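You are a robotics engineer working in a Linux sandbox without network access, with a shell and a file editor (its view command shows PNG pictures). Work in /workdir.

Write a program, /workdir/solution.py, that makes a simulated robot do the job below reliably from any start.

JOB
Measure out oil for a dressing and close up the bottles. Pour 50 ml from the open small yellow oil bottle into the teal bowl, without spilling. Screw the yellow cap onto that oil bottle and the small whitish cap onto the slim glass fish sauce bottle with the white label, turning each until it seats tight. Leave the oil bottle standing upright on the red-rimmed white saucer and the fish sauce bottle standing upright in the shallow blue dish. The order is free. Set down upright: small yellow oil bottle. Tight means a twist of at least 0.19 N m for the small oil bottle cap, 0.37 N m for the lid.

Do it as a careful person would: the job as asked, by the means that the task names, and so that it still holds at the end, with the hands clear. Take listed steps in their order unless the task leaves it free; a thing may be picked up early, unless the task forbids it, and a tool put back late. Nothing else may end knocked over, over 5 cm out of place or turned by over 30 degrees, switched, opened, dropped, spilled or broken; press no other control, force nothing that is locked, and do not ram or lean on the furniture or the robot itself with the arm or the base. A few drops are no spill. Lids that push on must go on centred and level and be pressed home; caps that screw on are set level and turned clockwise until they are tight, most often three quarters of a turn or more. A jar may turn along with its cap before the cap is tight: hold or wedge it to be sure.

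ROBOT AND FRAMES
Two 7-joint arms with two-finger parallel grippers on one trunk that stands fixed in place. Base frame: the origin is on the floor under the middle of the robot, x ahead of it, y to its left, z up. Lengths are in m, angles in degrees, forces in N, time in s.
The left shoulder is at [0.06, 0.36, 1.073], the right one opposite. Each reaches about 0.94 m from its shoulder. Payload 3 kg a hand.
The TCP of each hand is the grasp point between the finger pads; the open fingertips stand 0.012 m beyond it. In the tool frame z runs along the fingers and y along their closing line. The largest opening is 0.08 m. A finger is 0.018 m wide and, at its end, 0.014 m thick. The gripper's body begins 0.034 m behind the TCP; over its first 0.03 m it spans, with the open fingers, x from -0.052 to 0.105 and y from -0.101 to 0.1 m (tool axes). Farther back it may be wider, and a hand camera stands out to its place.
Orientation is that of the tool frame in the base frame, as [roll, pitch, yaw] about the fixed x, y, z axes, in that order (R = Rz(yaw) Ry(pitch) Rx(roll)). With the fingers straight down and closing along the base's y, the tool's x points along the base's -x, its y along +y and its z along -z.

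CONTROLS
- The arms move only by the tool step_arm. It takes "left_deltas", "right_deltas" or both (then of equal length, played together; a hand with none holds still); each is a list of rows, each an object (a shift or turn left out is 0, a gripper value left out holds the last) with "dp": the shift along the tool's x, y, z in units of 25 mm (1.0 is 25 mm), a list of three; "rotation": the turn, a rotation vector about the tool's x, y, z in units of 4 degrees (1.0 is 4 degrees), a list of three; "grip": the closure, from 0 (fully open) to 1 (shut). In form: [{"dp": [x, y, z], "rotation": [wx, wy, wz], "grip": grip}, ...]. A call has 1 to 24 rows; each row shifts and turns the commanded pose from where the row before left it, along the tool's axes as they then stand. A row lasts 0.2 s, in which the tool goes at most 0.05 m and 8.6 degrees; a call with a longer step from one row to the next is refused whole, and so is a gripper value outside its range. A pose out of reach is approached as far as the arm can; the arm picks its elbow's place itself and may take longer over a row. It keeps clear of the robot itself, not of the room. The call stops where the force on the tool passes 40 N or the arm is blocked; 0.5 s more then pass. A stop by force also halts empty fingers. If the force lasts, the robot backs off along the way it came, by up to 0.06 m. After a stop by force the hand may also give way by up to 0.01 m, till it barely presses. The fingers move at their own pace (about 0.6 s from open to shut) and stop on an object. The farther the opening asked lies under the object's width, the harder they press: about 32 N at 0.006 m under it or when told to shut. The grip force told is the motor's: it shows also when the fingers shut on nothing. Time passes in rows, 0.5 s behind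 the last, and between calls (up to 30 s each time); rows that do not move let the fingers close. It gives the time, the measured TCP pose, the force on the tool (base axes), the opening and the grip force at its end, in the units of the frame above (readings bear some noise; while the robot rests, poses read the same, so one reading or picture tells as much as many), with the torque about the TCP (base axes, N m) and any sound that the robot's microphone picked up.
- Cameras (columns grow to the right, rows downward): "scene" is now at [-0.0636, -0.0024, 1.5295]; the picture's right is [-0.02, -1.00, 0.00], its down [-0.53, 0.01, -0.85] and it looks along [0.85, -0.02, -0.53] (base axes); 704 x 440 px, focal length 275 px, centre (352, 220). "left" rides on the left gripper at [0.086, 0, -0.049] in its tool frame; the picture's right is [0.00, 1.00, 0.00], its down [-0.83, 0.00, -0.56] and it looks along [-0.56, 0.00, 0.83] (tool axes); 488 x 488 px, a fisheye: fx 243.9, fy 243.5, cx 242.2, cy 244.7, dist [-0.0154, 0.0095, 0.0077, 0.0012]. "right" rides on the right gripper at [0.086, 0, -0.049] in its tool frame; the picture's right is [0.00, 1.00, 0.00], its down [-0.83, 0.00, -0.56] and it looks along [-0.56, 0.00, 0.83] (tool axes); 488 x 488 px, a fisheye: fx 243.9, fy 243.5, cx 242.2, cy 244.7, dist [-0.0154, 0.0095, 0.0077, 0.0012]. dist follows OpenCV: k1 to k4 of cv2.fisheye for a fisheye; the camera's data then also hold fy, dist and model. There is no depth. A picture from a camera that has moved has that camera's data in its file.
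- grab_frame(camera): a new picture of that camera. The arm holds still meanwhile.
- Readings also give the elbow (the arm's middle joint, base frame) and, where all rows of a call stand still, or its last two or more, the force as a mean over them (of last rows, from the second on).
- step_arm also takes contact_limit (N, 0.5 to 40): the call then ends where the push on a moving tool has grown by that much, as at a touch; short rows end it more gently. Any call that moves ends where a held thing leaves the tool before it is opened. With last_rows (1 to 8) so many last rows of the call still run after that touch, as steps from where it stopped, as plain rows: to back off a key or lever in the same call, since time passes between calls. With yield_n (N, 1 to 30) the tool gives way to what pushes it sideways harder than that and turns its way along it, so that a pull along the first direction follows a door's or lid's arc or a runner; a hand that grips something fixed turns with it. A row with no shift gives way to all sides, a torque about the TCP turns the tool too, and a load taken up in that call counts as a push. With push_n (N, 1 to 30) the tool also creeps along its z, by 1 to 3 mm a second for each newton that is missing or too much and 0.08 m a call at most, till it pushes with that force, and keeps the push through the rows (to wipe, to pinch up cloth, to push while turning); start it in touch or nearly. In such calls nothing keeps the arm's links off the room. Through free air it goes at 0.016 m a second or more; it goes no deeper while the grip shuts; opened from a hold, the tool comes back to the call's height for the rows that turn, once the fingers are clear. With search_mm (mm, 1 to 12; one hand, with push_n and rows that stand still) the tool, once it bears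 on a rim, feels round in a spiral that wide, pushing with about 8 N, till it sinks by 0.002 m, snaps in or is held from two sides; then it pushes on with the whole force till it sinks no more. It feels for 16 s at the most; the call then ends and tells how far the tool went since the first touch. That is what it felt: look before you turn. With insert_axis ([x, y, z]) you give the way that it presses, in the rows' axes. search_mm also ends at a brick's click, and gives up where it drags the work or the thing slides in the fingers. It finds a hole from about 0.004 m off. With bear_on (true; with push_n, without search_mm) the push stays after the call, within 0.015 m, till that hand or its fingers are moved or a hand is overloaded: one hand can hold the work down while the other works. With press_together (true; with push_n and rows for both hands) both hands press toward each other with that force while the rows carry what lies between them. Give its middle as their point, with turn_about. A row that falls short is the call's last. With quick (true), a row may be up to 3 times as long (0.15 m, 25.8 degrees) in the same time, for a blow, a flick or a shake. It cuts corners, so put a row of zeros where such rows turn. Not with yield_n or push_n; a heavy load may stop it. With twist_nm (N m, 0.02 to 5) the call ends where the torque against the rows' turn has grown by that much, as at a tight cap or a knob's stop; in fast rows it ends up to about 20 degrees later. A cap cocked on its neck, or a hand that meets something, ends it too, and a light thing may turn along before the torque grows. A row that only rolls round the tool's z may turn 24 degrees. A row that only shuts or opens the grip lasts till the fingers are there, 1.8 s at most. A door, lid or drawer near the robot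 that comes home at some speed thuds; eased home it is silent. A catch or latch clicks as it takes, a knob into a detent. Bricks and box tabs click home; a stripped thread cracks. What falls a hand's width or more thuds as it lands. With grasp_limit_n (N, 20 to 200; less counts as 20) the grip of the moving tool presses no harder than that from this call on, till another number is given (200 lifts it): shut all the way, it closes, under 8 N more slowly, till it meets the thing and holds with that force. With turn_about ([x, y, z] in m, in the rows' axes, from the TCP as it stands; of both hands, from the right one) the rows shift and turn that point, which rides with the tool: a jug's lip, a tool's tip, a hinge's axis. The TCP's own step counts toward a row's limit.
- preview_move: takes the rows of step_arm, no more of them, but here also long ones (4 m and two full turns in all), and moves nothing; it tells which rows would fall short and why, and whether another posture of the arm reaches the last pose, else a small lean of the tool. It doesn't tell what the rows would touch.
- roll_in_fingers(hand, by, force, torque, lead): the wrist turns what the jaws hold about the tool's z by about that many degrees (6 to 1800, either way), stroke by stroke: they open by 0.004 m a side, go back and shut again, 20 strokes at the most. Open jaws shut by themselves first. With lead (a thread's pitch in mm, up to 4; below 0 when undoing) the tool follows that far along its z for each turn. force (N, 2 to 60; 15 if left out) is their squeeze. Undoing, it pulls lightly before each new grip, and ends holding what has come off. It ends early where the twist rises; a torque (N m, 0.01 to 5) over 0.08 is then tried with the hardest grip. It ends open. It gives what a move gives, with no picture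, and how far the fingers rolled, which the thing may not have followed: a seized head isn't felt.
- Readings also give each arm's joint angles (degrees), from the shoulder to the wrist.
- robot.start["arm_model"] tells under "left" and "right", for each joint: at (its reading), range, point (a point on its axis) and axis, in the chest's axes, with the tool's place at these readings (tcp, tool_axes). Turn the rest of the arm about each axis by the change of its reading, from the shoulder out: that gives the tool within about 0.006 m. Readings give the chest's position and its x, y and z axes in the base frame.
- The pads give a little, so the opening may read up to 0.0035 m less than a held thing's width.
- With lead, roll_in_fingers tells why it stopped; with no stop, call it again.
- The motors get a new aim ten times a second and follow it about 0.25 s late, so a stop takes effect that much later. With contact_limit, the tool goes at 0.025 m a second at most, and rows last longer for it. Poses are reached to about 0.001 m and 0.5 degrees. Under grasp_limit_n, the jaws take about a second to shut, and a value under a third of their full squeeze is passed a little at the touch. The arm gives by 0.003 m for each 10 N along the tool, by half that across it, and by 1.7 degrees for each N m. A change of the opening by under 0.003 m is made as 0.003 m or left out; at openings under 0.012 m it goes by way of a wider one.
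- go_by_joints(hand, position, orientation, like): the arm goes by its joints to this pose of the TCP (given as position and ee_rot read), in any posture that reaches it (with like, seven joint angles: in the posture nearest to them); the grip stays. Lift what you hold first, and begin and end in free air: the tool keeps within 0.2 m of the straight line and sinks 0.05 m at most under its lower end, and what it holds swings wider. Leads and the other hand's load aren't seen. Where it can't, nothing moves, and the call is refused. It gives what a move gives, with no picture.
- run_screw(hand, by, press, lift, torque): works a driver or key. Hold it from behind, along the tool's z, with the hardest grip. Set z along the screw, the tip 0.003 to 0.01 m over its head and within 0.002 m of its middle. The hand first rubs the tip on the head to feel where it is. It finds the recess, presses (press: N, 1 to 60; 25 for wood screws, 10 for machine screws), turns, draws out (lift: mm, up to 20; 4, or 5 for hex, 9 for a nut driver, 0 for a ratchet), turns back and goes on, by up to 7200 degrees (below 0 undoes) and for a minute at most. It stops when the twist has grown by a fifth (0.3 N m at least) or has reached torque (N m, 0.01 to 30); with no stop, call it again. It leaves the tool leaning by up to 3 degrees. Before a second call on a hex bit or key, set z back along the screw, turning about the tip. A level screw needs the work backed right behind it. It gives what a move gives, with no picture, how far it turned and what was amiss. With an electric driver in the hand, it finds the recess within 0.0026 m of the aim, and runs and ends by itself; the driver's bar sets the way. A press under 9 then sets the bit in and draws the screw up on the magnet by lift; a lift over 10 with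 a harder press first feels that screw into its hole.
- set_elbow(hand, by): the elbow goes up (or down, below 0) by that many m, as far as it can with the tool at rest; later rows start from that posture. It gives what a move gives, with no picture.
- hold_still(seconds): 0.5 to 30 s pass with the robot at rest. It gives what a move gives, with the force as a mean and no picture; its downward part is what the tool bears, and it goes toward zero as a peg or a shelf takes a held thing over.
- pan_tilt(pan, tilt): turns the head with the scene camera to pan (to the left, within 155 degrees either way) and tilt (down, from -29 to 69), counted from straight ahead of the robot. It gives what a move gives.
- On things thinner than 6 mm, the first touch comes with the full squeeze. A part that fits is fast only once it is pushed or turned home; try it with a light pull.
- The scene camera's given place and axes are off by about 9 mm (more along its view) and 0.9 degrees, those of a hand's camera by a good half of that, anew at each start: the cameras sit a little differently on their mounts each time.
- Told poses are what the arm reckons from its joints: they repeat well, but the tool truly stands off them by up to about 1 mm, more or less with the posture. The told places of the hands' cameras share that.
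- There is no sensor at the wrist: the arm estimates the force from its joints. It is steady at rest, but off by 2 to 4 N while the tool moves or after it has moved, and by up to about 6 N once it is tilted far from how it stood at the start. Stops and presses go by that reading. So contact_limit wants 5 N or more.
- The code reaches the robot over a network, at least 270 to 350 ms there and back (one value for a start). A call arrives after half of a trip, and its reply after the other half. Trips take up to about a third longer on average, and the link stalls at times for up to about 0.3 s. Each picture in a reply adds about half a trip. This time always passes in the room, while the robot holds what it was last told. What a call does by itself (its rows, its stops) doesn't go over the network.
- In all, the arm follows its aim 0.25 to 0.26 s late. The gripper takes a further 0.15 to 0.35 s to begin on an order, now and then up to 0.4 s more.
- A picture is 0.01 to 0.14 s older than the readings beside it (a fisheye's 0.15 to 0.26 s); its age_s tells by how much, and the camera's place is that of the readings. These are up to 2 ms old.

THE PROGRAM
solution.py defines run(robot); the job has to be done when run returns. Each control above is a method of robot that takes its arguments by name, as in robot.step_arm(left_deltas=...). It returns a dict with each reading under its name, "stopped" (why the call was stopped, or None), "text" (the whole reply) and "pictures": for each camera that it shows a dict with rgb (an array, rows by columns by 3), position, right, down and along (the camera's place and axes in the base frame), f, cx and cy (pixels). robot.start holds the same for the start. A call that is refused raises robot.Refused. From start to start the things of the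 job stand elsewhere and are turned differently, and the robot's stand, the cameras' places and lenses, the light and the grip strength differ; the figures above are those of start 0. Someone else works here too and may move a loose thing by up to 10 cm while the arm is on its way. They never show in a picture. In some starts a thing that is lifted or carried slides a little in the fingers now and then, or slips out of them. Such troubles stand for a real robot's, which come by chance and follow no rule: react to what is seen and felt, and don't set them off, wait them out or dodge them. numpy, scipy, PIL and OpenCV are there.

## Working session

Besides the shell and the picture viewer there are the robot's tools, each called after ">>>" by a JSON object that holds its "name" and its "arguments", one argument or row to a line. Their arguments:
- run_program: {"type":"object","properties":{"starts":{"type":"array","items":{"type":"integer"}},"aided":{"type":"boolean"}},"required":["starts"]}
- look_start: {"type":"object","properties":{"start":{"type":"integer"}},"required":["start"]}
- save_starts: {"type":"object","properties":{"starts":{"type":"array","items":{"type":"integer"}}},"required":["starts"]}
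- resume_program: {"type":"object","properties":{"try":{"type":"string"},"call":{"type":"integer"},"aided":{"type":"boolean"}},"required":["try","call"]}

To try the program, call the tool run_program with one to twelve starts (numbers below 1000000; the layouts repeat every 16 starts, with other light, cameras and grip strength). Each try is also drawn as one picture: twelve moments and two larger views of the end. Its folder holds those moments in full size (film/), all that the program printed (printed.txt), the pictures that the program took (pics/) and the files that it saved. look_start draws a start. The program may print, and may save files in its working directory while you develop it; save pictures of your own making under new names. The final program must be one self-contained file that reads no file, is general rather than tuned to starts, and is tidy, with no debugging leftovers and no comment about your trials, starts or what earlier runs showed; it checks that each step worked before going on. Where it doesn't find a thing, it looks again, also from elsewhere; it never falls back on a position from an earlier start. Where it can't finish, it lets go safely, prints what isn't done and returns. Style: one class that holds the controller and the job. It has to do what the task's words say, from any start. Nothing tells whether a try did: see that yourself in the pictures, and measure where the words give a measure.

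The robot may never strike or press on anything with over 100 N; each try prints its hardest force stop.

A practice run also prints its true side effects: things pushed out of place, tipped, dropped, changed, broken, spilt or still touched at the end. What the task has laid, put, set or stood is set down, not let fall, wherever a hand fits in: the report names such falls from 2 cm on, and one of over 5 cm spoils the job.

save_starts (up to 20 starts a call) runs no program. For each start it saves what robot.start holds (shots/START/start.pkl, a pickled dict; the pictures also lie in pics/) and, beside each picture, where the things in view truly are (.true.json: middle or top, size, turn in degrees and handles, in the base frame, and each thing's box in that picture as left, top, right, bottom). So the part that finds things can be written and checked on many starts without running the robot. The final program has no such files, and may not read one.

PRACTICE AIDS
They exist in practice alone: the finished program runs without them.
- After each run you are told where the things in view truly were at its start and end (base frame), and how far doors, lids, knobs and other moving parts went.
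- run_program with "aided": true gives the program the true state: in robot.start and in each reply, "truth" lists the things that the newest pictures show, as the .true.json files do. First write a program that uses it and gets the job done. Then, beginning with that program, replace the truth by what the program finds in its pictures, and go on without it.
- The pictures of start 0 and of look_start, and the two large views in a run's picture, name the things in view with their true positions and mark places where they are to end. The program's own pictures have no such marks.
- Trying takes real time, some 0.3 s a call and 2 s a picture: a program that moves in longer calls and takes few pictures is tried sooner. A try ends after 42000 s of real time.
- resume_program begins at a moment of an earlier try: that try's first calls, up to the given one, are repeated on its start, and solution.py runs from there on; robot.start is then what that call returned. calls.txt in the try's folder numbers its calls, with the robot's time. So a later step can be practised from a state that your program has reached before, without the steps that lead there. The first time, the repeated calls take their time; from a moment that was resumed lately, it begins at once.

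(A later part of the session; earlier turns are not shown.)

>>> {"name": "run_program", "arguments": {
  "starts": [0],
  "aided": true
}}

```text
start 0: the program ran to its end; ended at 7 s after 6 calls; force stops 0; side effects: none; picture: runs/002_start0/film.png
truly, at the start (base frame, m): fish sauce bottle middle [0.726, -0.148, 1.004], turned 133.0 degrees; shallow dish middle [0.702, -0.275, 0.935], turned -84.0 degrees; small oil bottle middle [0.784, 0.139, 1.043], turned -130.0 degrees; cheese bowl middle [0.815, -0.03, 0.948], turned -95.0 degrees; saucer middle [0.757, 0.45, 0.927], turned -124.0 degrees; lid middle [0.635, -0.15, 0.929], turned -95.0 degrees
truly, at the end (base frame, m): fish sauce bottle middle [0.726, -0.148, 1.004], turned 133.0 degrees; shallow dish middle [0.702, -0.275, 0.935], turned -84.0 degrees; small oil bottle middle [0.784, 0.139, 1.043], turned -130.0 degrees; cheese bowl middle [0.815, -0.03, 0.948], turned -95.0 degrees; saucer middle [0.757, 0.45, 0.927], turned -124.0 degrees; small oil bottle cap middle [0.702, 0.175, 0.927], turned -95.0 degrees; lid middle [0.635, -0.15, 0.929], turned -95.0 degrees
 'every row is in reach', 'truth', 'pictures']
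1.7686052322387695 taken ['stopped', 'text', 'taken', 'truth', 'pictures'] ['left']
8.358072519302368 t: 5.5
left_position: [0.4892, 0.2184, 1.2871]
left_ee_rot: [180.0, 0.0, -180.0]
left_force: [-0.2, 0.4, -1.4]
left_mean force: [-0.17, 0.38, -1.38]
left_torque: [-0.09, 0.14, -0.04]
left_gripper_width: 0.0799
left_finger_force: 0.1
left_joint angles: [12.1, -17.7, 5.0, 105.8, 1.5, 91.9, 16.9]
left_elbow: [0.0409, 0.3569, 1.3989]
right_position: [0.4679, -0.1278, 1.3426]
right_ee_rot: [-180.0, 0.0, -180.0]
right_force: [0.1, 0.2, -0.3]
right_mean force: [0.08, 0.07, -0.21]
right_torque: [-0.03, -0.06, 0.02]
right_gripper_width: 0.0799
right_finger_force: 0.2
right_joint angles: [21.2, -11.5, 7.1, 91.0, 1.4, 100.4, 28.4]
right_elbow: [0.073, -0.3441, 1.399]
chest position: [-0.0001, 0.0001, 1.0731]
chest axes: [[1.0, 0.0, 0.0], [0.0, 1.0, 0.0], [0.0, 0.0, 1.0]]
head pan, tilt: [-1.4, 32.1] ['stopped', 'text', 't', 'left_position', 'left_ee_rot', 'left_force', 'left_mean force', 'left_torque', 'left_gripper_width', 'left_finger_force', 'left_joint angles', 'left_elbow', 'right_position', 'right_ee_rot', 'right_force', 'right_mean force', 'right_torque', 'right_gripper_width', 'right_finger_force', 'right_joint angles', 'right_elbow', 'chest position', 'chest axes', 'head pan, tilt', 'truth', 'pictures'] []
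11.28907060623169 t: 6.9
left_position: [0.4892, 0.2184, 1.2871]
left_ee_rot: [180.0, 0.0, -180.0]
left_force: [-0.2, 0.4, -1.5]
left_torque: [-0.09, 0.15, -0.03]
left_gripper_width: 0.0799
left_finger_force: 0.0
left_joint angles: [12.1, -17.7, 5.0, 105.8, 1.5, 91.9, 16.9]
left_elbow: [0.0409, 0.3569, 1.3989]
right_position: [0.4679, -0.1278, 1.3426]
right_ee_rot: [-180.0, 0.0, -180.0]
right_force: [0.2, 0.3, -0.1]
right_torque: [-0.04, -0.05, 0.02]
right_gripper_width: 0.0799
right_finger_force: 0.1
right_joint angles: [21.2, -11.5, 7.1, 91.0, 1.4, 100.4, 28.4]
right_elbow: [0.073, -0.3441, 1.399]
chest position: [-0.0001, 0.0001, 1.0731]
chest axes: [[1.0, 0.0, 0.0], [0.0, 1.0, 0.0], [0.0, 0.0, 1.0]]
head pan, tilt: [-0.1, 35.1] ['stopped', 'text', 't', 'left_position', 'left_ee_rot', 'left_force', 'left_torque', 'left_gripper_width', 'left_finger_force', 'left_joint angles', 'left_elbow', 'right_position', 'right_ee_rot', 'right_force', 'right_torque', 'right_gripper_width', 'right_finger_force', 'right_joint angles', 'right_elbow', 'chest position', 'chest axes', 'head pan, tilt', 'truth', 'pictures'] []
```

```bash
cd /workdir && ls -R runs | head -40; cat runs/002_start0/calls.txt; grep -v -E '^(left|right|chest|head)' runs/002_start0/printed.txt | cut -c1-1800 | head -30
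```

```text
runs:
002_start0

runs/002_start0:
calls.txt
film
film.png
pics
printed.txt
solution.py

runs/002_start0/film:
00_0s.png
01_0s.png
02_0s.png
03_5s.png
04_5s.png
05_5s.png
06_5s.png
07_5s.png
08_5s.png
09_7s.png
10_7s.png
11_7s.png

runs/002_start0/pics:
000_left.json
000_left.png
000_right.json
000_right.png
000_scene.json
000_scene.png
004_left.json
004_left.png
1 1.5 s step_arm
2 1.8 s preview_move
3 2.1 s preview_move
4 2.5 s grab_frame
5 5.5 s hold_still
6 6.9 s pan_tilt
/workdir/runs/002_start0 ['Refused', 'start']
[{"name": "fish sauce bottle", "centre": [0.726, -0.148, 1.004], "size": [0.042, 0.042, 0.168], "yaw": 133.0, "tilt": 0, "foot_top_z": [0.92, 1.088]}, {"name": "shallow dish", "centre": [0.702, -0.275, 0.935], "size": [0.136, 0.129, 0.03], "yaw": -84.0, "tilt": 0, "foot_top_z": [0.92, 0.95]}, {"name": "small oil bottle", "centre": [0.784, 0.139, 1.043], "size": [0.072, 0.069, 0.246], "yaw": -130.0, "tilt": 0, "foot_top_z": [0.92, 1.166]}, {"name": "cheese bowl", "centre": [0.815, -0.03, 0.948], "size": [0.13, 0.124, 0.056], "yaw": -95.0, "tilt": 0, "foot_top_z": [0.92, 0.976]}, {"name": "saucer", "centre": [0.757, 0.45, 0.927], "size": [0.13, 0.13, 0.015], "yaw": -124.0, "tilt": 0, "foot_top_z": [0.92, 0.935]}, {"name": "lid", "centre": [0.635, -0.15, 0.929], "size": [0.028, 0.028, 0.018], "yaw": -95.0, "tilt": 0, "foot_top_z": [0.92, 0.938]}]
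4.4541473388671875 t: 1.5
0.8622829914093018 left hand would fall short: row 1 (row 1: the arm is stretched; short by 0.519 m and 0.0 degrees; no clear posture reaches the last pose from here) ['stopped', 'text', 'left hand would fall short', 'truth', 'pictures']
1.8715741634368896 every row is in reach ['stopped', 'text', 'every row is in reach', 'truth', 'pictures']
1.7686052322387695 taken ['stopped', 'text', 'taken', 'truth', 'pictures'] ['left']
8.358072519302368 t: 5.5
11.28907060623169 t: 6.9
```

```bash
mkdir -p /workdir/dev && cd /workdir/dev && cat > kin.py <<'EOF'
import numpy as np, pickle
from scipy.spatial.transform import Rotation as Rot
class Arm:
    def __init__(s, model, chest):
        s.at=np.array(model['at']); s.rng=np.array(model['range']); s.pt=np.array(model['point'])+chest
        s.ax=np.array(model['axis']); s.ax/=np.linalg.norm(s.ax,axis=1)[:,None]
        s.tcp=np.array(model['tcp'])+chest; s.R0=Rot.from_matrix(np.array(model['tool_axes']).T).as_matrix()
    def fk(s,q):
        R=np.eye(3); t=np.zeros(3); P=[];A=[]
        for i in range(7):
            P.append(R@s.pt[i]+t); A.append(R@s.ax[i])
            a=s.ax[i]; th=np.radians(q[i]-s.at[i]); K=np.array([[0,-a[2],a[1]],[a[2],0,-a[0]],[-a[1],a[0],0]])
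            Ri=np.eye(3)+np.sin(th)*K+(1-np.cos(th))*K@K
            t=t+R@(s.pt[i]-Ri@s.pt[i]); R=R@Ri
        return R@s.tcp+t, R@s.R0, np.array(P), np.array(A)
    def ik(s,p,R,q0,it=60,margin=3,center=0.0):
        q=np.array(q0,float)
        for k in range(it):
            pp,RR,P,A=s.fk(q)
            e=np.r_[p-pp,0.3*Rot.from_matrix(R@RR.T).as_rotvec()]
            if np.linalg.norm(e)<2e-4 and (center==0 or k>25): return q,True
            J=np.vstack([np.cross(A,pp-P).T,0.3*A.T])
            Jp=J.T@np.linalg.inv(J@J.T+1e-4*np.eye(6))
            dq=Jp@e
            if center:
                u=(q-s.rng.mean(1))/(np.diff(s.rng)[:,0]/2)
                dq+=(np.eye(7)-Jp@J)@(-center*u**5)*(k<25)
            m=np.abs(dq).max()
            if m>0.3: dq*=0.3/m
            q=np.clip(q+np.degrees(dq),s.rng[:,0]+margin,s.rng[:,1]-margin)
        return q,False
def load(s=0):
    d=pickle.load(open(f'/workdir/shots/{s}/start.pkl','rb'))
    return {h:Arm(d['arm_model'][h],np.array(d['chest position'])) for h in ('left','right')},d
def side(az,pitch=0,up=True):
    az=np.radians(az);pitch=np.radians(pitch)
    z=np.array([np.cos(az)*np.cos(pitch),np.sin(az)*np.cos(pitch),-np.sin(pitch)])
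    y=np.array([np.sin(az),-np.cos(az),0])*(1 if up else -1)
    return np.c_[np.cross(y,z),y,z]
EOF
cat > t1.py <<'EOF'
from kin import *
np.set_printoptions(precision=3,suppress=True,linewidth=200)
arms,d=load(0)
rng=np.random.default_rng(0)
for h in arms:
    print(h, arms[h].fk(np.zeros(7)))
a=arms['left']
for p in [(0.78,0.14,1.02),(0.6,0.1,1.02)]:
  for up in (True,False):
   for az in (20,0,-20,-40,-60,-80):
    sols=[]
    for k in range(40):
        q,ok=a.ik(np.array(p),side(az,0,up),rng.uniform(a.rng[:,0],a.rng[:,1])*[.5,.6,.6,1,1,1,1],center=0.3)
        if ok:
            _,_,P,A=a.fk(q)
            m=np.minimum(q-a.rng[:,0],a.rng[:,1]-q).min()
            sols.append((min(m,25)+min(P[4][2]-1.03,0)*500+min(P[3][2]-1.1,0)*200,m,q,P[3],P[4]))
    sols.sort(key=lambda x:-x[0])
    if sols: print(p,up,az,len(sols),round(sols[0][1]),sols[0][2].round(),sols[0][3],sols[0][4])
    else: print(p,up,az,'none')
EOF
python3 t1.py; python3 -c "
import cv2,numpy as np
a=cv2.imread('/workdir/shots/0/pics/000_scene.png')[60:200,150:480]
b=cv2.imread('/workdir/shots/11/pics/000_scene.png')[60:240,380:640]
cv2.imwrite('/tmp/m.png',np.hstack([cv2.resize(a,(990,420),interpolation=cv2.INTER_CUBIC),cv2.resize(b,(607,420),interpolation=cv2.INTER_CUBIC)]))
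"
```

```text
left (array([-0.028,  0.36 ,  1.98 ]), array([[ 1., -0., -0.],
       [ 0.,  1., -0.],
       [ 0.,  0.,  1.]]), array([[ 0.06 ,  0.36 ,  1.073],
       [ 0.06 ,  0.36 ,  1.073],
       [ 0.06 ,  0.36 ,  1.389],
       [ 0.142,  0.36 ,  1.389],
       [ 0.06 ,  0.36 ,  1.773],
       [ 0.06 ,  0.36 ,  1.773],
       [-0.028,  0.36 ,  1.88 ]]), array([[ 0.,  0., -1.],
       [-0.,  1.,  0.],
       [ 0., -0., -1.],
       [ 0.,  1.,  0.],
       [ 0.,  0., -1.],
       [-0.,  1.,  0.],
       [ 0.,  0., -1.]]))
right (array([-0.028, -0.36 ,  1.98 ]), array([[ 1., -0., -0.],
       [ 0.,  1., -0.],
       [ 0.,  0.,  1.]]), array([[ 0.06 , -0.36 ,  1.073],
       [ 0.06 , -0.36 ,  1.073],
       [ 0.06 , -0.36 ,  1.389],
       [ 0.142, -0.36 ,  1.389],
       [ 0.06 , -0.36 ,  1.773],
       [ 0.06 , -0.36 ,  1.773],
       [-0.028, -0.36 ,  1.88 ]]), array([[ 0.,  0.,  1.],
       [-0.,  1.,  0.],
       [-0., -0.,  1.],
       [ 0.,  1.,  0.],
       [ 0., -0.,  1.],
       [-0.,  1.,  0.],
       [-0., -0.,  1.]]))
(0.78, 0.14, 1.02) True 20 22 27 [  -8.   37.   40.  106. -137.   73.  -46.] [0.307 0.344 1.286] [0.564 0.128 1.081]
(0.78, 0.14, 1.02) True 0 14 18 [  73.   50.  -62.  103. -146.   30.   15.] [0.207 0.126 1.247] [0.573 0.117 1.105]
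(0.78, 0.14, 1.02) True -20 none
(0.78, 0.14, 1.02) True -40 12 28 [-26.  37.  45. 104. 136.  38.   9.] [0.299 0.414 1.289] [0.613 0.263 1.107]
(0.78, 0.14, 1.02) True -60 17 48 [  2.  33.   6. 101. 116.  62.  39.] [0.299 0.343 1.295] [0.629 0.292 1.089]
(0.78, 0.14, 1.02) True -80 15 50 [ 25.  45. -30.  89. 114.  93.  53.] [0.326 0.283 1.246] [0.675 0.332 1.073]
(0.78, 0.14, 1.02) False 20 12 9 [-100.  -68.  103.  100.  -90.   16. -200.] [0.19  0.079 1.177] [0.575 0.097 1.103]
(0.78, 0.14, 1.02) False 0 6 17 [  76.   55.  -66.  102. -147.   28. -160.] [0.201 0.11  1.229] [0.573 0.109 1.102]
(0.78, 0.14, 1.02) False -20 none
(0.78, 0.14, 1.02) False -40 22 27 [ -22.   35.   38.  105.  137.   41. -168.] [0.295 0.398 1.296] [0.61  0.259 1.106]
(0.78, 0.14, 1.02) False -60 26 53 [ -11.   34.   21.  101.  111.   57. -144.] [0.303 0.376 1.29 ] [0.631 0.293 1.091]
(0.78, 0.14, 1.02) False -80 23 48 [  28.   46.  -34.   90.  116.   95. -127.] [0.325 0.273 1.243] [0.674 0.332 1.072]
(0.6, 0.1, 1.02) True 20 18 44 [-68. -47. 101. 130. -94.  36. -22.] [0.045 0.104 1.275] [0.394 0.061 1.101]
(0.6, 0.1, 1.02) True 0 10 26 [  88.   13.  -54.  138. -138.   57.  -14.] [0.13  0.245 1.37 ] [0.393 0.121 1.105]
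(0.6, 0.1, 1.02) True -20 none
(0.6, 0.1, 1.02) True -40 11 10 [-61.  42.  81. 137. 154.  42. -23.] [0.238 0.512 1.301] [0.464 0.26  1.101]
(0.6, 0.1, 1.02) True -60 14 37 [-13.  11.  28. 136. 127.  64.  23.] [0.195 0.353 1.37 ] [0.466 0.262 1.101]
(0.6, 0.1, 1.02) True -80 14 45 [ 52.  22. -47. 129. 114.  92.  38.] [0.213 0.26  1.344] [0.51  0.294 1.089]
(0.6, 0.1, 1.02) False 20 8 3 [ -37.   65.   82.  138. -157.  115.  116.] [0.342 0.47  1.196] [0.378 0.103 1.059]
(0.6, 0.1, 1.02) False 0 5 28 [ -66.  -59.   96.  131. -136.   26. -157.] [0.021 0.074 1.226] [0.393 0.066 1.101]
(0.6, 0.1, 1.02) False -20 none
(0.6, 0.1, 1.02) False -40 7 8 [ -42.   13.   63.  140.  156.   54. -177.] [0.189 0.378 1.372] [0.439 0.23  1.108]
(0.6, 0.1, 1.02) False -60 16 34 [  38.   10.  -24.  137.  130.   70. -152.] [0.183 0.307 1.371] [0.461 0.259 1.098]
(0.6, 0.1, 1.02) False -80 20 46 [  -9.   17.   18.  128.  102.   75. -146.] [0.228 0.36  1.353] [0.516 0.295 1.093]
```

View /tmp/m.png

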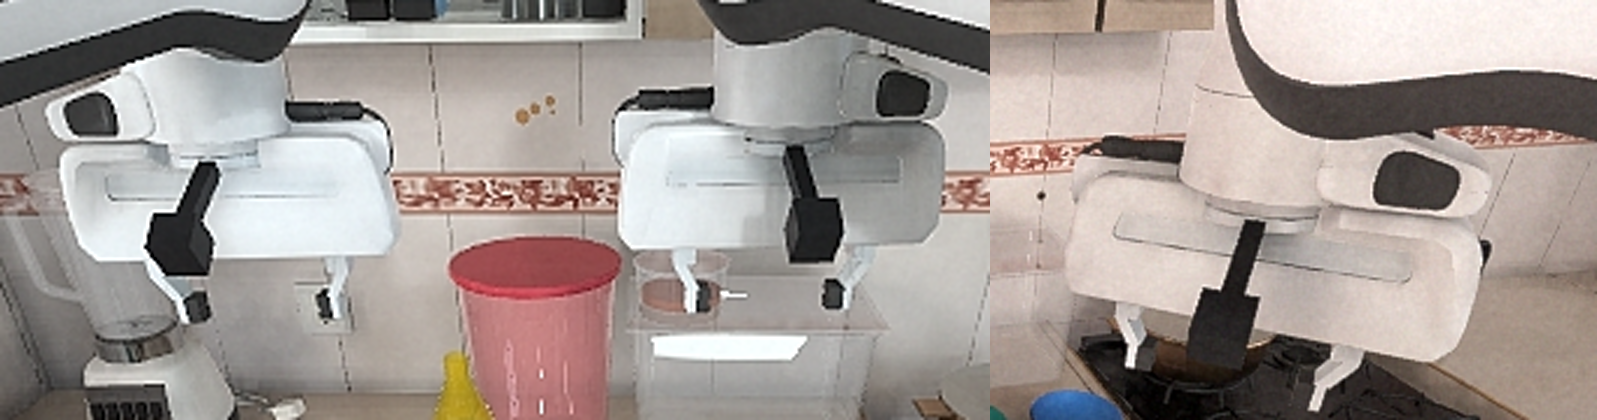

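```bash
cd /workdir/dev && cat > lib.py <<'EOF'
import numpy as np, pickle, json, time, cv2
from scipy.spatial.transform import Rotation as Rot
from kin import Arm, side
np.set_printoptions(precision=4,suppress=True,linewidth=200)
def rv(v): return Rot.from_rotvec(np.radians(v)).as_matrix()
def down(az=0,lean=0):
    return side(az,90-lean,False)
CAM=np.array([0.086,0,-0.049])
class Bot:
    def __init__(s,robot):
        s.r=robot; s.s=dict(robot.start); s.n=0
    def call(s,name,quiet=False,**k):
        r=getattr(s.r,name)(**k); s.n+=1
        s.s.update({a:b for a,b in r.items()})
        if not quiet and 't' in r:
            extra=[l for l in r['text'].split('\n') if not l.startswith(('left_','right_','chest','head','t:'))]
            print(s.n,name,'t',r['t'],r['stopped'],extra)
        return r
    def pose(s,h): return np.array(s.s[h+'_position']),Rot.from_euler('xyz',s.s[h+'_ee_rot'],degrees=True).as_matrix()
    def show(s,h):
        print('  ',h,*[s.s[h+'_'+k] for k in ('position','ee_rot','force','torque','gripper_width','finger_force','joint angles')])
    def rows(s,h,p,R,step=0.04,turn=7,start=None):
        p0,R0=start or s.pose(h); w=Rot.from_matrix(R0.T@R).as_rotvec(degrees=True)
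        n=max(1,int(np.ceil(max(np.linalg.norm(p-p0)/step,np.linalg.norm(w)/turn))))
        return [{'dp':((R0@rv(w*i/n)).T@(p-p0)/n/0.025).tolist(),'rotation':(w/n/4).tolist()} for i in range(n)]
    def move(s,h,p=None,R=None,step=0.04,turn=7,grip=None,**k):
        p0,R0=s.pose(h); p=p0 if p is None else np.array(p,float); R=R0 if R is None else R
        rows=s.rows(h,p,R,step,turn)
        if grip is not None: rows[0]['grip']=grip
        for i in range(0,len(rows),24):
            r=s.call('step_arm',**{h+'_deltas':rows[i:i+24]},**k)
            if r['stopped']: break
        s.show(h); print('   err',s.pose(h)[0]-p)
        return r
    def grip(s,h,g,**k):
        r=s.call('step_arm',**{h+'_deltas':[{'grip':g}]},**k); s.show(h); return r
    def joints(s,h,p,R,like=None):
        k={} if like is None else {'like':[float(x) for x in like]}
        r=s.call('go_by_joints',hand=h,position=[float(x) for x in p],orientation=Rot.from_matrix(R).as_euler('xyz',degrees=True).tolist(),**k); s.show(h); return r
    def pic(s,c):
        r=s.call('grab_frame',camera=c); print(s.n,'pic',c); return r['pictures'][c]
    def look(s,h,target,az,lean,dist):
        R=down(az,lean); c=np.array(target)-dist*R@np.array([-0.56,0,0.83])
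        s.move(h,c-R@CAM,R); return s.pic(h)
EOF
cd /workdir && cat > solution.py <<'EOF'
import sys
sys.path.insert(0,'/workdir/dev')
from lib import *
def run(robot):
    b=Bot(robot)
    oil=np.array([0.784,0.139,0.92]); fish=np.array([0.726,-0.148,0.92])
    b.look('left',oil+[0,0,0.14],-20,50,0.2)
    b.look('left',oil+[0,0,0.21],-20,50,0.14)
    b.look('left',oil+[0,0,0.06],-20,35,0.17)
    b.move('left',[0.6,0.3,1.2],down(-20))
    b.move('left',[0.702,0.175,1.0+0.2],down(-20))
    b.pic('left')
    b.move('left',[0.784,0.139,1.19],down(-20))
    b.pic('left')
    b.move('left',[0.55,0.3,1.3],down(-20))
    b.look('right',fish+[0,0,0.1],10,45,0.17)
    b.move('right',[0.6,-0.15,1.15],down(10))
    b.move('right',[0.726,-0.148,1.11],down(10))
    b.pic('right')
    b.move('right',[0.635,-0.15,1.11],down(0))
    b.move('right',[0.635,-0.15,0.97],down(0))
    b.pic('right')
    b.pic('scene')
EOF
```

```text
(no output)
```

>>> {"name": "run_program", "arguments": {
  "starts": [0]
}}

```text
start 0: the program ran to its end; ended at 30 s after 21 calls; force stops 0; side effects: none; picture: runs/003_start0/film.png
truly, at the start (base frame, m): fish sauce bottle middle [0.726, -0.148, 1.004], turned 133.0 degrees; shallow dish middle [0.702, -0.275, 0.935], turned -84.0 degrees; small oil bottle middle [0.784, 0.139, 1.043], turned -130.0 degrees; cheese bowl middle [0.815, -0.03, 0.948], turned -95.0 degrees; saucer middle [0.757, 0.45, 0.927], turned -124.0 degrees; lid middle [0.635, -0.15, 0.929], turned -95.0 degrees
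truly, at the end (base frame, m): fish sauce bottle middle [0.726, -0.148, 1.004], turned 133.0 degrees; shallow dish middle [0.702, -0.275, 0.935], turned -84.0 degrees; small oil bottle middle [0.784, 0.139, 1.043], turned -130.0 degrees; cheese bowl middle [0.815, -0.03, 0.948], turned -95.0 degrees; saucer middle [0.757, 0.45, 0.927], turned -124.0 degrees; lid middle [0.635, -0.15, 0.929], turned -95.0 degrees; small oil bottle cap middle [0.702, 0.175, 0.927], turned -95.0 degrees; igniter button middle [0.489, -0.463, 0.783], slid to -0.0 (shut 0.0, open 0.004); storage box middle [1.019, -0.233, 1.025], turned -95.0 degrees; storage box lid middle [1.019, -0.233, 1.134], turned -95.0 degrees; annatto tub middle [1.027, -0.139, 1.163], turned -95.0 degrees; back left burner knob middle [0.478, -0.531, 0.828], turned to 0.0 degrees (shut 0.0, open 180.0); tall plastic tub middle [1.023, 0.058, 1.056], turned -95.0 degrees; annatto tub lid middle [1.027, -0.139, 1.191], turned -95.0 degrees
truly, parts that move: igniter button slides from 0 (shut) to 4 (open) mm: -0 at the start, -0 to -0 on the way, -0 at the end; back left burner knob turns from 0 (shut) to 180 (open) degrees: 0 at the start, 0 to 0 on the way, 0 at the end
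, -1.2] [0.12, 0.24, -0.16] 0.0799 0.1 [16.3, -3.8, -9.7, 103.9, -0.4, 79.8, -13.3]
   err [-0.0008 -0.0004 -0.0001]
8 step_arm t 11.3 None ["left joints allow a turn about the tool's z of: [210.0, -130.0]"]
   left [0.7019, 0.1754, 1.1993] [-179.9, -0.1, 160.0] [-0.3, 0.2, -1.2] [0.02, 0.27, -0.23] 0.0799 0.1 [20.0, 21.9, -5.4, 69.9, 2.1, 88.4, -5.0]
   err [-0.0001  0.0004 -0.0007]
9 pic left
10 step_arm t 13.4 None ['left hand out of reach, approached as far as the arm can: row 3 (row 3: the arm is stretched; short by 0.029 m and 0.0 degrees)', "left joints allow a turn about the tool's z of: [210.0, -120.0]"]
   left [0.7578, 0.1511, 1.193] [179.7, -0.1, 160.0] [-0.2, -0.3, -2.6] [0.19, 0.22, -0.11] 0.0799 0.1 [17.7, 48.8, -3.1, 25.9, 2.1, 105.4, -3.8]
   err [-0.0262  0.0121  0.003 ]
11 pic left
12 step_arm t 17.5 None ["left joints allow a turn about the tool's z of: [200.0, -130.0]"]
   left [0.5505, 0.2991, 1.2994] [-179.8, 0.2, 159.9] [-1.0, 0.2, 0.3] [0.07, 0.08, -0.02] 0.0799 0.1 [16.3, -9.8, -8.2, 95.9, -1.1, 93.6, -11.9]
   err [ 0.0005 -0.0009 -0.0006]
13 step_arm t 20.3 None ["right joints allow a turn about the tool's z of: [70.0, -260.0]"]
   right [0.6556, -0.1611, 1.0788] [179.9, 45.2, -169.9] [0.3, 1.1, 0.5] [-0.11, 0.17, -0.2] 0.0799 0.1 [9.3, 2.7, 4.0, 130.0, -48.6, 3.1, 50.6]
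   err [ 0.0001 -0.0007  0.0002]
14 pic right
15 step_arm t 23.2 None ["right joints allow a turn about the tool's z of: [100.0, -220.0]"]
   right [0.5994, -0.1486, 1.1497] [-179.8, 0.0, -170.2] [1.6, -0.2, 0.4] [0.07, 0.12, 0.12] 0.0799 0.0 [11.6, 3.2, 10.1, 103.0, -0.8, 73.9, 12.1]
   err [-0.0006  0.0014 -0.0003]
16 step_arm t 24.9 None ["right joints allow a turn about the tool's z of: [110.0, -230.0]"]
   right [0.7263, -0.1484, 1.1103] [-179.9, -0.4, -170.2] [-0.7, 1.1, -1.0] [-0.11, -0.14, 0.0] 0.0799 0.1 [11.4, 27.9, 8.4, 73.9, -4.0, 78.8, 9.9]
   err [ 0.0003 -0.0004  0.0003]
17 pic right
18 step_arm t 26.8 None ["right joints allow a turn about the tool's z of: [100.0, -230.0]"]
   right [0.6346, -0.1502, 1.1084] [179.7, 0.3, -179.8] [-1.2, 1.1, -1.8] [-0.28, -0.08, 0.04] 0.0799 0.1 [12.0, 9.6, 8.6, 100.9, -1.4, 69.2, 20.8]
   err [-0.0004 -0.0002 -0.0016]
19 step_arm t 28.4 None ["right joints allow a turn about the tool's z of: [100.0, -240.0]"]
   right [0.6347, -0.1501, 0.971] [-179.9, -0.2, -179.9] [-0.3, -1.4, -0.9] [0.05, 0.0, 0.15] 0.0799 0.0 [12.4, 17.3, 8.1, 111.0, -3.1, 52.1, 22.0]
   err [-0.0003 -0.0001  0.001 ]
20 pic right
21 pic scene
```

```bash
cd /workdir; ls runs/003_start0/pics/*.png; cat > dev/mont.py <<'EOF'
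import sys,cv2,numpy as np
# mont.py cols scale files...
cols=int(sys.argv[1]); sc=float(sys.argv[2]); ims=[]
for f in sys.argv[3:]:
    crop=None
    if '@' in f: f,c=f.split('@'); crop=list(map(int,c.split(',')))
    im=cv2.imread(f)
    if crop: im=im[crop[1]:crop[3],crop[0]:crop[2]]
    im=cv2.resize(im,None,fx=sc,fy=sc,interpolation=cv2.INTER_CUBIC if sc>1 else cv2.INTER_AREA)
    cv2.putText(im,f.split('/')[-1][:-4],(3,12),0,0.4,(0,255,255),1); ims.append(im)
H=max(i.shape[0] for i in ims);W=max(i.shape[1] for i in ims)
rows=(len(ims)+cols-1)//cols
out=np.zeros((rows*H,cols*W,3),np.uint8)
for k,i in enumerate(ims): out[k//cols*H:k//cols*H+i.shape[0],k%cols*W:k%cols*W+i.shape[1]]=i
cv2.imwrite('/tmp/m.png',out)
EOF
cd runs/003_start0/pics; python3 /workdir/dev/mont.py 4 1 002_left.png 004_left.png 006_left.png 009_left.png 011_left.png 014_right.png 017_right.png 020_right.png
```

```text
runs/003_start0/pics/000_left.png
runs/003_start0/pics/000_right.png
runs/003_start0/pics/000_scene.png
runs/003_start0/pics/002_left.png
runs/003_start0/pics/004_left.png
runs/003_start0/pics/007_left.png
runs/003_start0/pics/010_left.png
runs/003_start0/pics/013_left.png
runs/003_start0/pics/017_right.png
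runs/003_start0/pics/021_right.png
runs/003_start0/pics/025_right.png
runs/003_start0/pics/026_scene.png[ WARN:0@0.029] global loadsave.cpp:275 findDecoder imread_('006_left.png'): can't open/read file: check file path/integrity
Traceback (most recent call last):
  File "/workdir/dev/mont.py", line 9, in <module>
    im=cv2.resize(im,None,fx=sc,fy=sc,interpolation=cv2.INTER_CUBIC if sc>1 else cv2.INTER_AREA)
cv2.error: OpenCV(4.12.0) /io/opencv/modules/imgproc/src/resize.cpp:4208: error: (-215:Assertion failed) !ssize.empty() in function 'resize'
```

View /tmp/m.png

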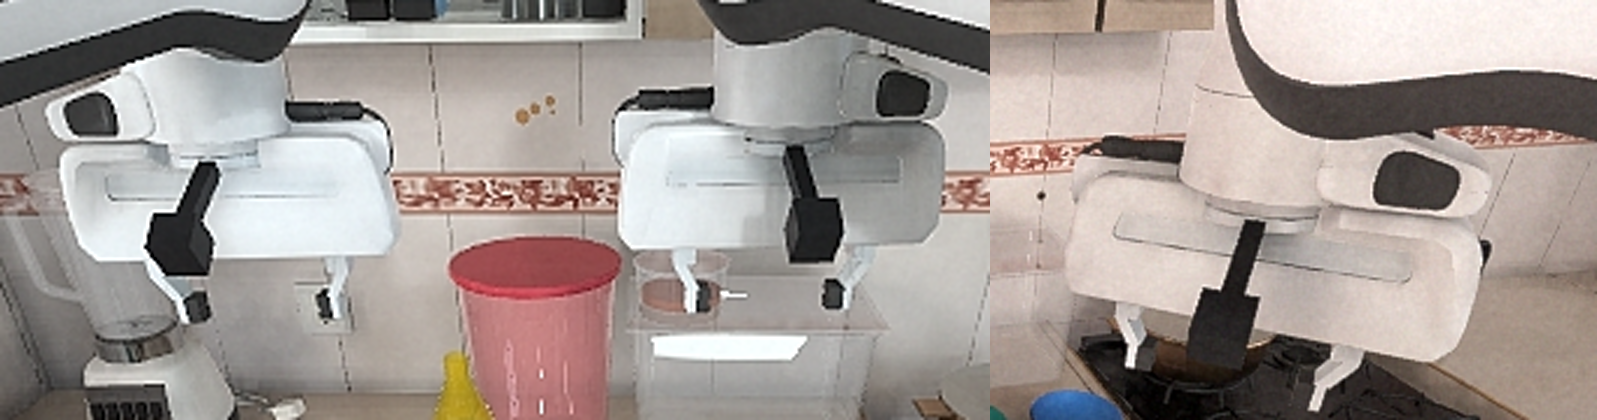

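```bash
cd /workdir/runs/003_start0/pics; python3 /workdir/dev/mont.py 4 1 002_left.png 004_left.png 007_left.png 010_left.png 013_left.png 017_right.png 021_right.png 025_right.png; cat ../calls.txt | tr '\n' ';'
```

```text
1 2.4 s step_arm;2 2.8 s grab_frame;3 4.4 s step_arm;4 4.7 s grab_frame;5 6.5 s step_arm;6 6.9 s grab_frame;7 9.4 s step_arm;8 11.3 s step_arm;9 11.7 s grab_frame;10 13.4 s step_arm;11 13.9 s grab_frame;12 17.5 s step_arm;13 20.3 s step_arm;14 20.6 s grab_frame;15 23.2 s step_arm;16 24.9 s step_arm;17 25.2 s grab_frame;18 26.8 s step_arm;19 28.4 s step_arm;20 28.7 s grab_frame;21 29.2 s grab_frame;
```

View /tmp/m.png

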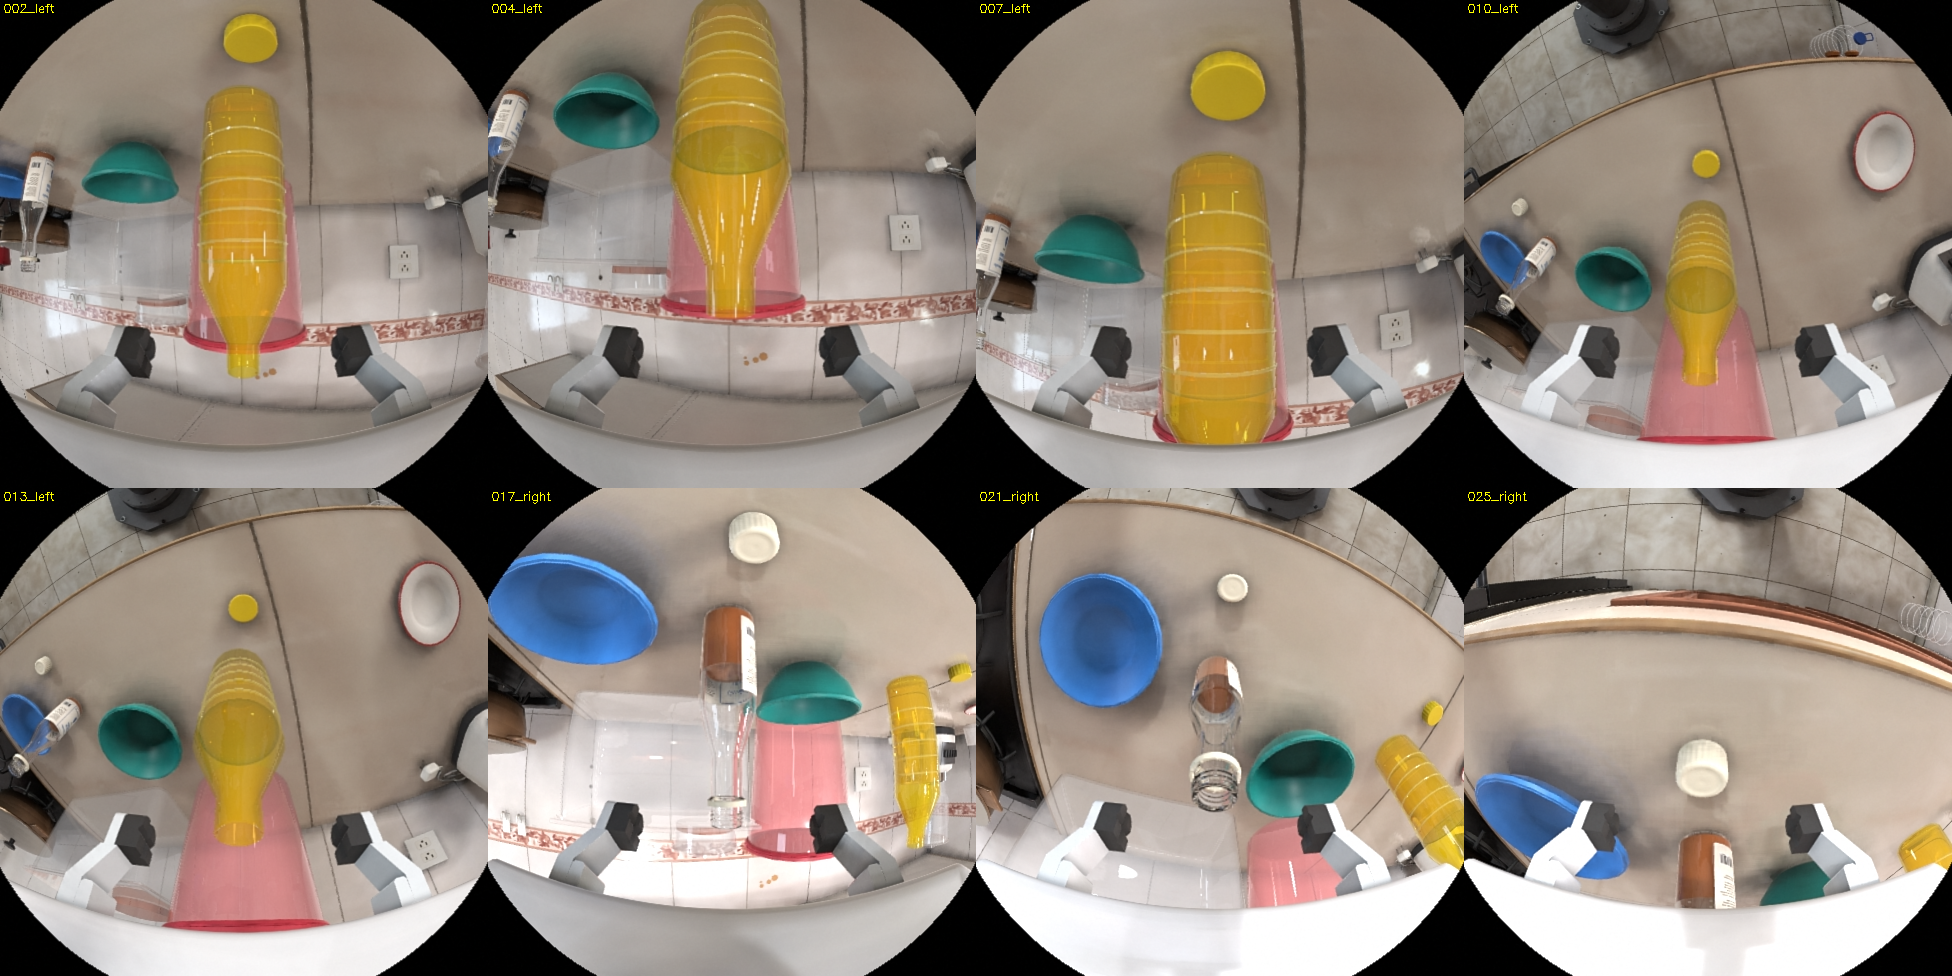

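```bash
cd /workdir/dev && cat > cam.py <<'EOF'
import numpy as np, json, cv2
def loadpic(f):
    d=json.load(open(f[:-4]+'.json')); d={k:(np.array(v) if isinstance(v,list) else v) for k,v in d.items()}
    d['rgb']=cv2.imread(f)[:,:,::-1].copy(); return d
def project(p,X):
    v=np.asarray(X)-p['position']; x,y,z=v@p['right'],v@p['down'],v@p['along']
    if 'dist' not in p: return np.stack([p['cx']+p['f']*x/z,p['cy']+p['f']*y/z],-1)
    r=np.hypot(x,y)+1e-12; th=np.arctan2(r,z); k=p['dist']; t2=th*th
    d=th*(1+t2*(k[0]+t2*(k[1]+t2*(k[2]+t2*k[3]))))/r
    return np.stack([p['cx']+p['f']*x*d,p['cy']+p['fy']*y*d],-1)
def sample(p,X,interp=cv2.INTER_CUBIC):
    uv=project(p,X).astype(np.float32); return cv2.remap(p['rgb'],uv[...,0],uv[...,1],interp)
def elevation(p,foot,h0=-0.03,h1=0.27,w=0.06,res=0.00033):
    foot=np.array(foot); d=foot-p['position']; d[2]=0; d/=np.linalg.norm(d); side=np.array([d[1],-d[0],0])
    hh,ss=np.meshgrid(np.arange(h1,h0,-res),np.arange(-w,w,res),indexing='ij')
    im=sample(p,foot+hh[...,None]*[0,0,1]+ss[...,None]*side).copy()
    for h in np.arange(np.ceil(h0*100),h1*100):
        y=int((h1-h/100)/res); cv2.line(im,(0,y),(10,y),(0,0,255),1); cv2.putText(im,str(int(h)),(12,y+4),0,0.35,(0,0,255),1)
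    for x in np.arange(np.ceil(-w*100),w*100):
        u=int((x/100+w)/res); cv2.line(im,(u,0),(u,10),(0,0,255),1)
    return im
def save(ims,f='/tmp/m.png'):
    H=max(i.shape[0] for i in ims)
    cv2.imwrite(f,np.hstack([np.pad(i,((0,H-i.shape[0]),(0,0),(0,0))) for i in ims])[:,:,::-1])
EOF
python3 -c "
from cam import *
D='../runs/003_start0/pics/'
save([elevation(loadpic(D+f),[0.784,0.139,0.92],w=0.05) for f in ('002_left.png','004_left.png','007_left.png')]+[elevation(loadpic(D+f),[0.726,-0.148,0.92],w=0.05) for f in ('017_right.png','021_right.png')])
"
```

```text
(no output)
```

View /tmp/m.png

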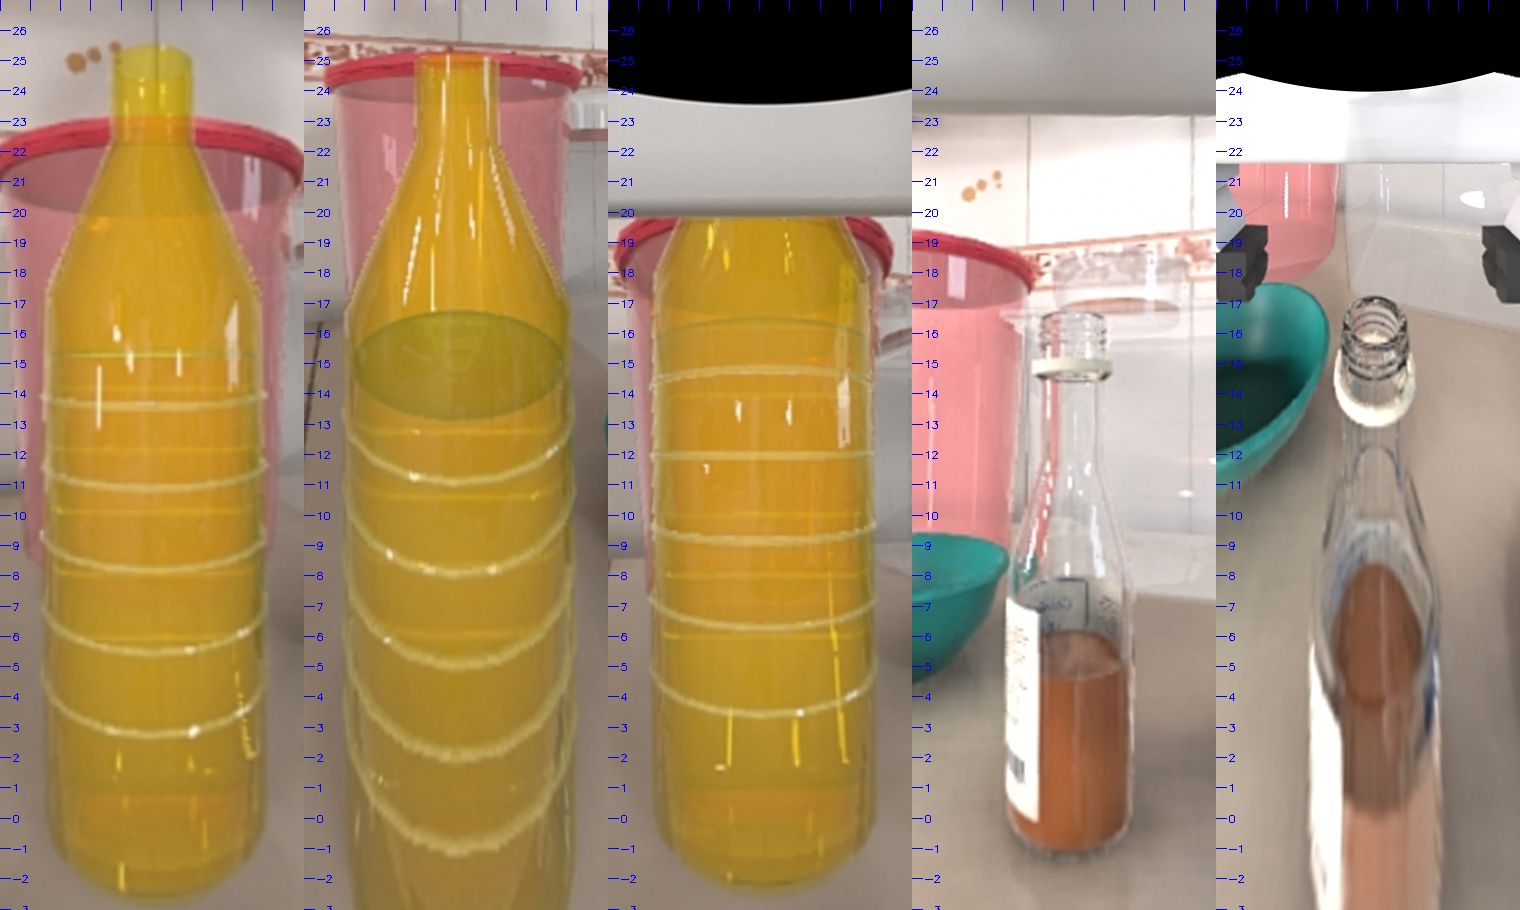

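```bash
cd /workdir/dev && cat > vol.py <<'EOF'
import numpy as np
H=np.arange(0.002,0.246,0.0005)+0.00025
RAD=np.interp(H,[0,0.17,0.22,0.246],[0.0335,0.0335,0.012,0.012])
def kept(tilt):
    t=np.radians(tilt); x=np.clip((0.012-(0.246-H)/np.tan(t))/RAD,-1,1)
    return (RAD**2*(np.arccos(x)-x*np.sqrt(1-x*x))).sum()*0.0005*1e6
def upright(h): return (np.pi*RAD[H<h]**2).sum()*0.0005*1e6
if __name__=='__main__':
    for t in range(50,92,3): print(t,round(kept(t)),end='; ')
    print([ (h,round(upright(h))) for h in (0.1,0.12,0.14,0.15,0.17)])
EOF
python3 vol.py
cd /workdir && cat > solution.py <<'EOF'
import sys
sys.path.insert(0,'/workdir/dev')
from lib import *
def run(robot):
    b=Bot(robot)
    oil=np.array([0.784,0.139,0.92]); bowl=np.array([0.815,-0.03,0.92])
    R=side(-60); z=R[:,2]; g=oil+[0,0,0.10]-0.004*z
    b.joints('left',g-0.12*z+[0,0,0.2],R,[2,20,6,101,116,62,39])
    b.move('left',g-0.08*z); b.pic('left')
    b.look('right',oil+[0,0,0.13],35,40,0.27)
    b.move('left',g,step=0.01)
    b.pic('right'); b.pic('left')
    b.grip('left',1.0)
    b.call('hold_still',seconds=1); b.show('left')
    b.pic('right')
    b.move('left',g+[0,0,0.03],step=0.01)
    b.call('hold_still',seconds=1); b.show('left')
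    b.pic('right')
    b.look('right',bowl+[0,0.03,0.09],20,30,0.25)
    mouth=np.array([0.146,0,0.004])
    axis=np.cross([0,0,1],z)
    for t in (0,20,40,55,62,65,68,70,72,74,76,60,30,0):
        Rt=rv(axis*t)@R
        m=bowl-z*(0.02+max(0,55-t)*0.0022)+[0,0,0.02+0.246*np.cos(np.radians(t))+0.036*np.sin(np.radians(t))]
        print('tilt',t)
        b.move('left',m-Rt@mouth,Rt,step=0.02,turn=3 if t<62 else 1)
        if t>=62:
            b.pic('right')
            b.call('hold_still',seconds=2); b.show('left'); b.pic('right')
    b.move('left',g+[0,0,0.02],step=0.02)
    b.move('left',g,step=0.005)
    b.look('right',oil+[0,0,0.13],35,40,0.27)
    b.look('right',bowl+[0,0,0.02],35,0,0.2)
EOF
```

```text
50 685; 53 684; 56 683; 59 680; 62 674; 65 665; 68 652; 71 634; 74 607; 77 568; 80 503; 83 412; 86 313; 89 214; [(0.1, 346), (0.12, 416), (0.14, 487), (0.15, 522), (0.17, 592)]
```

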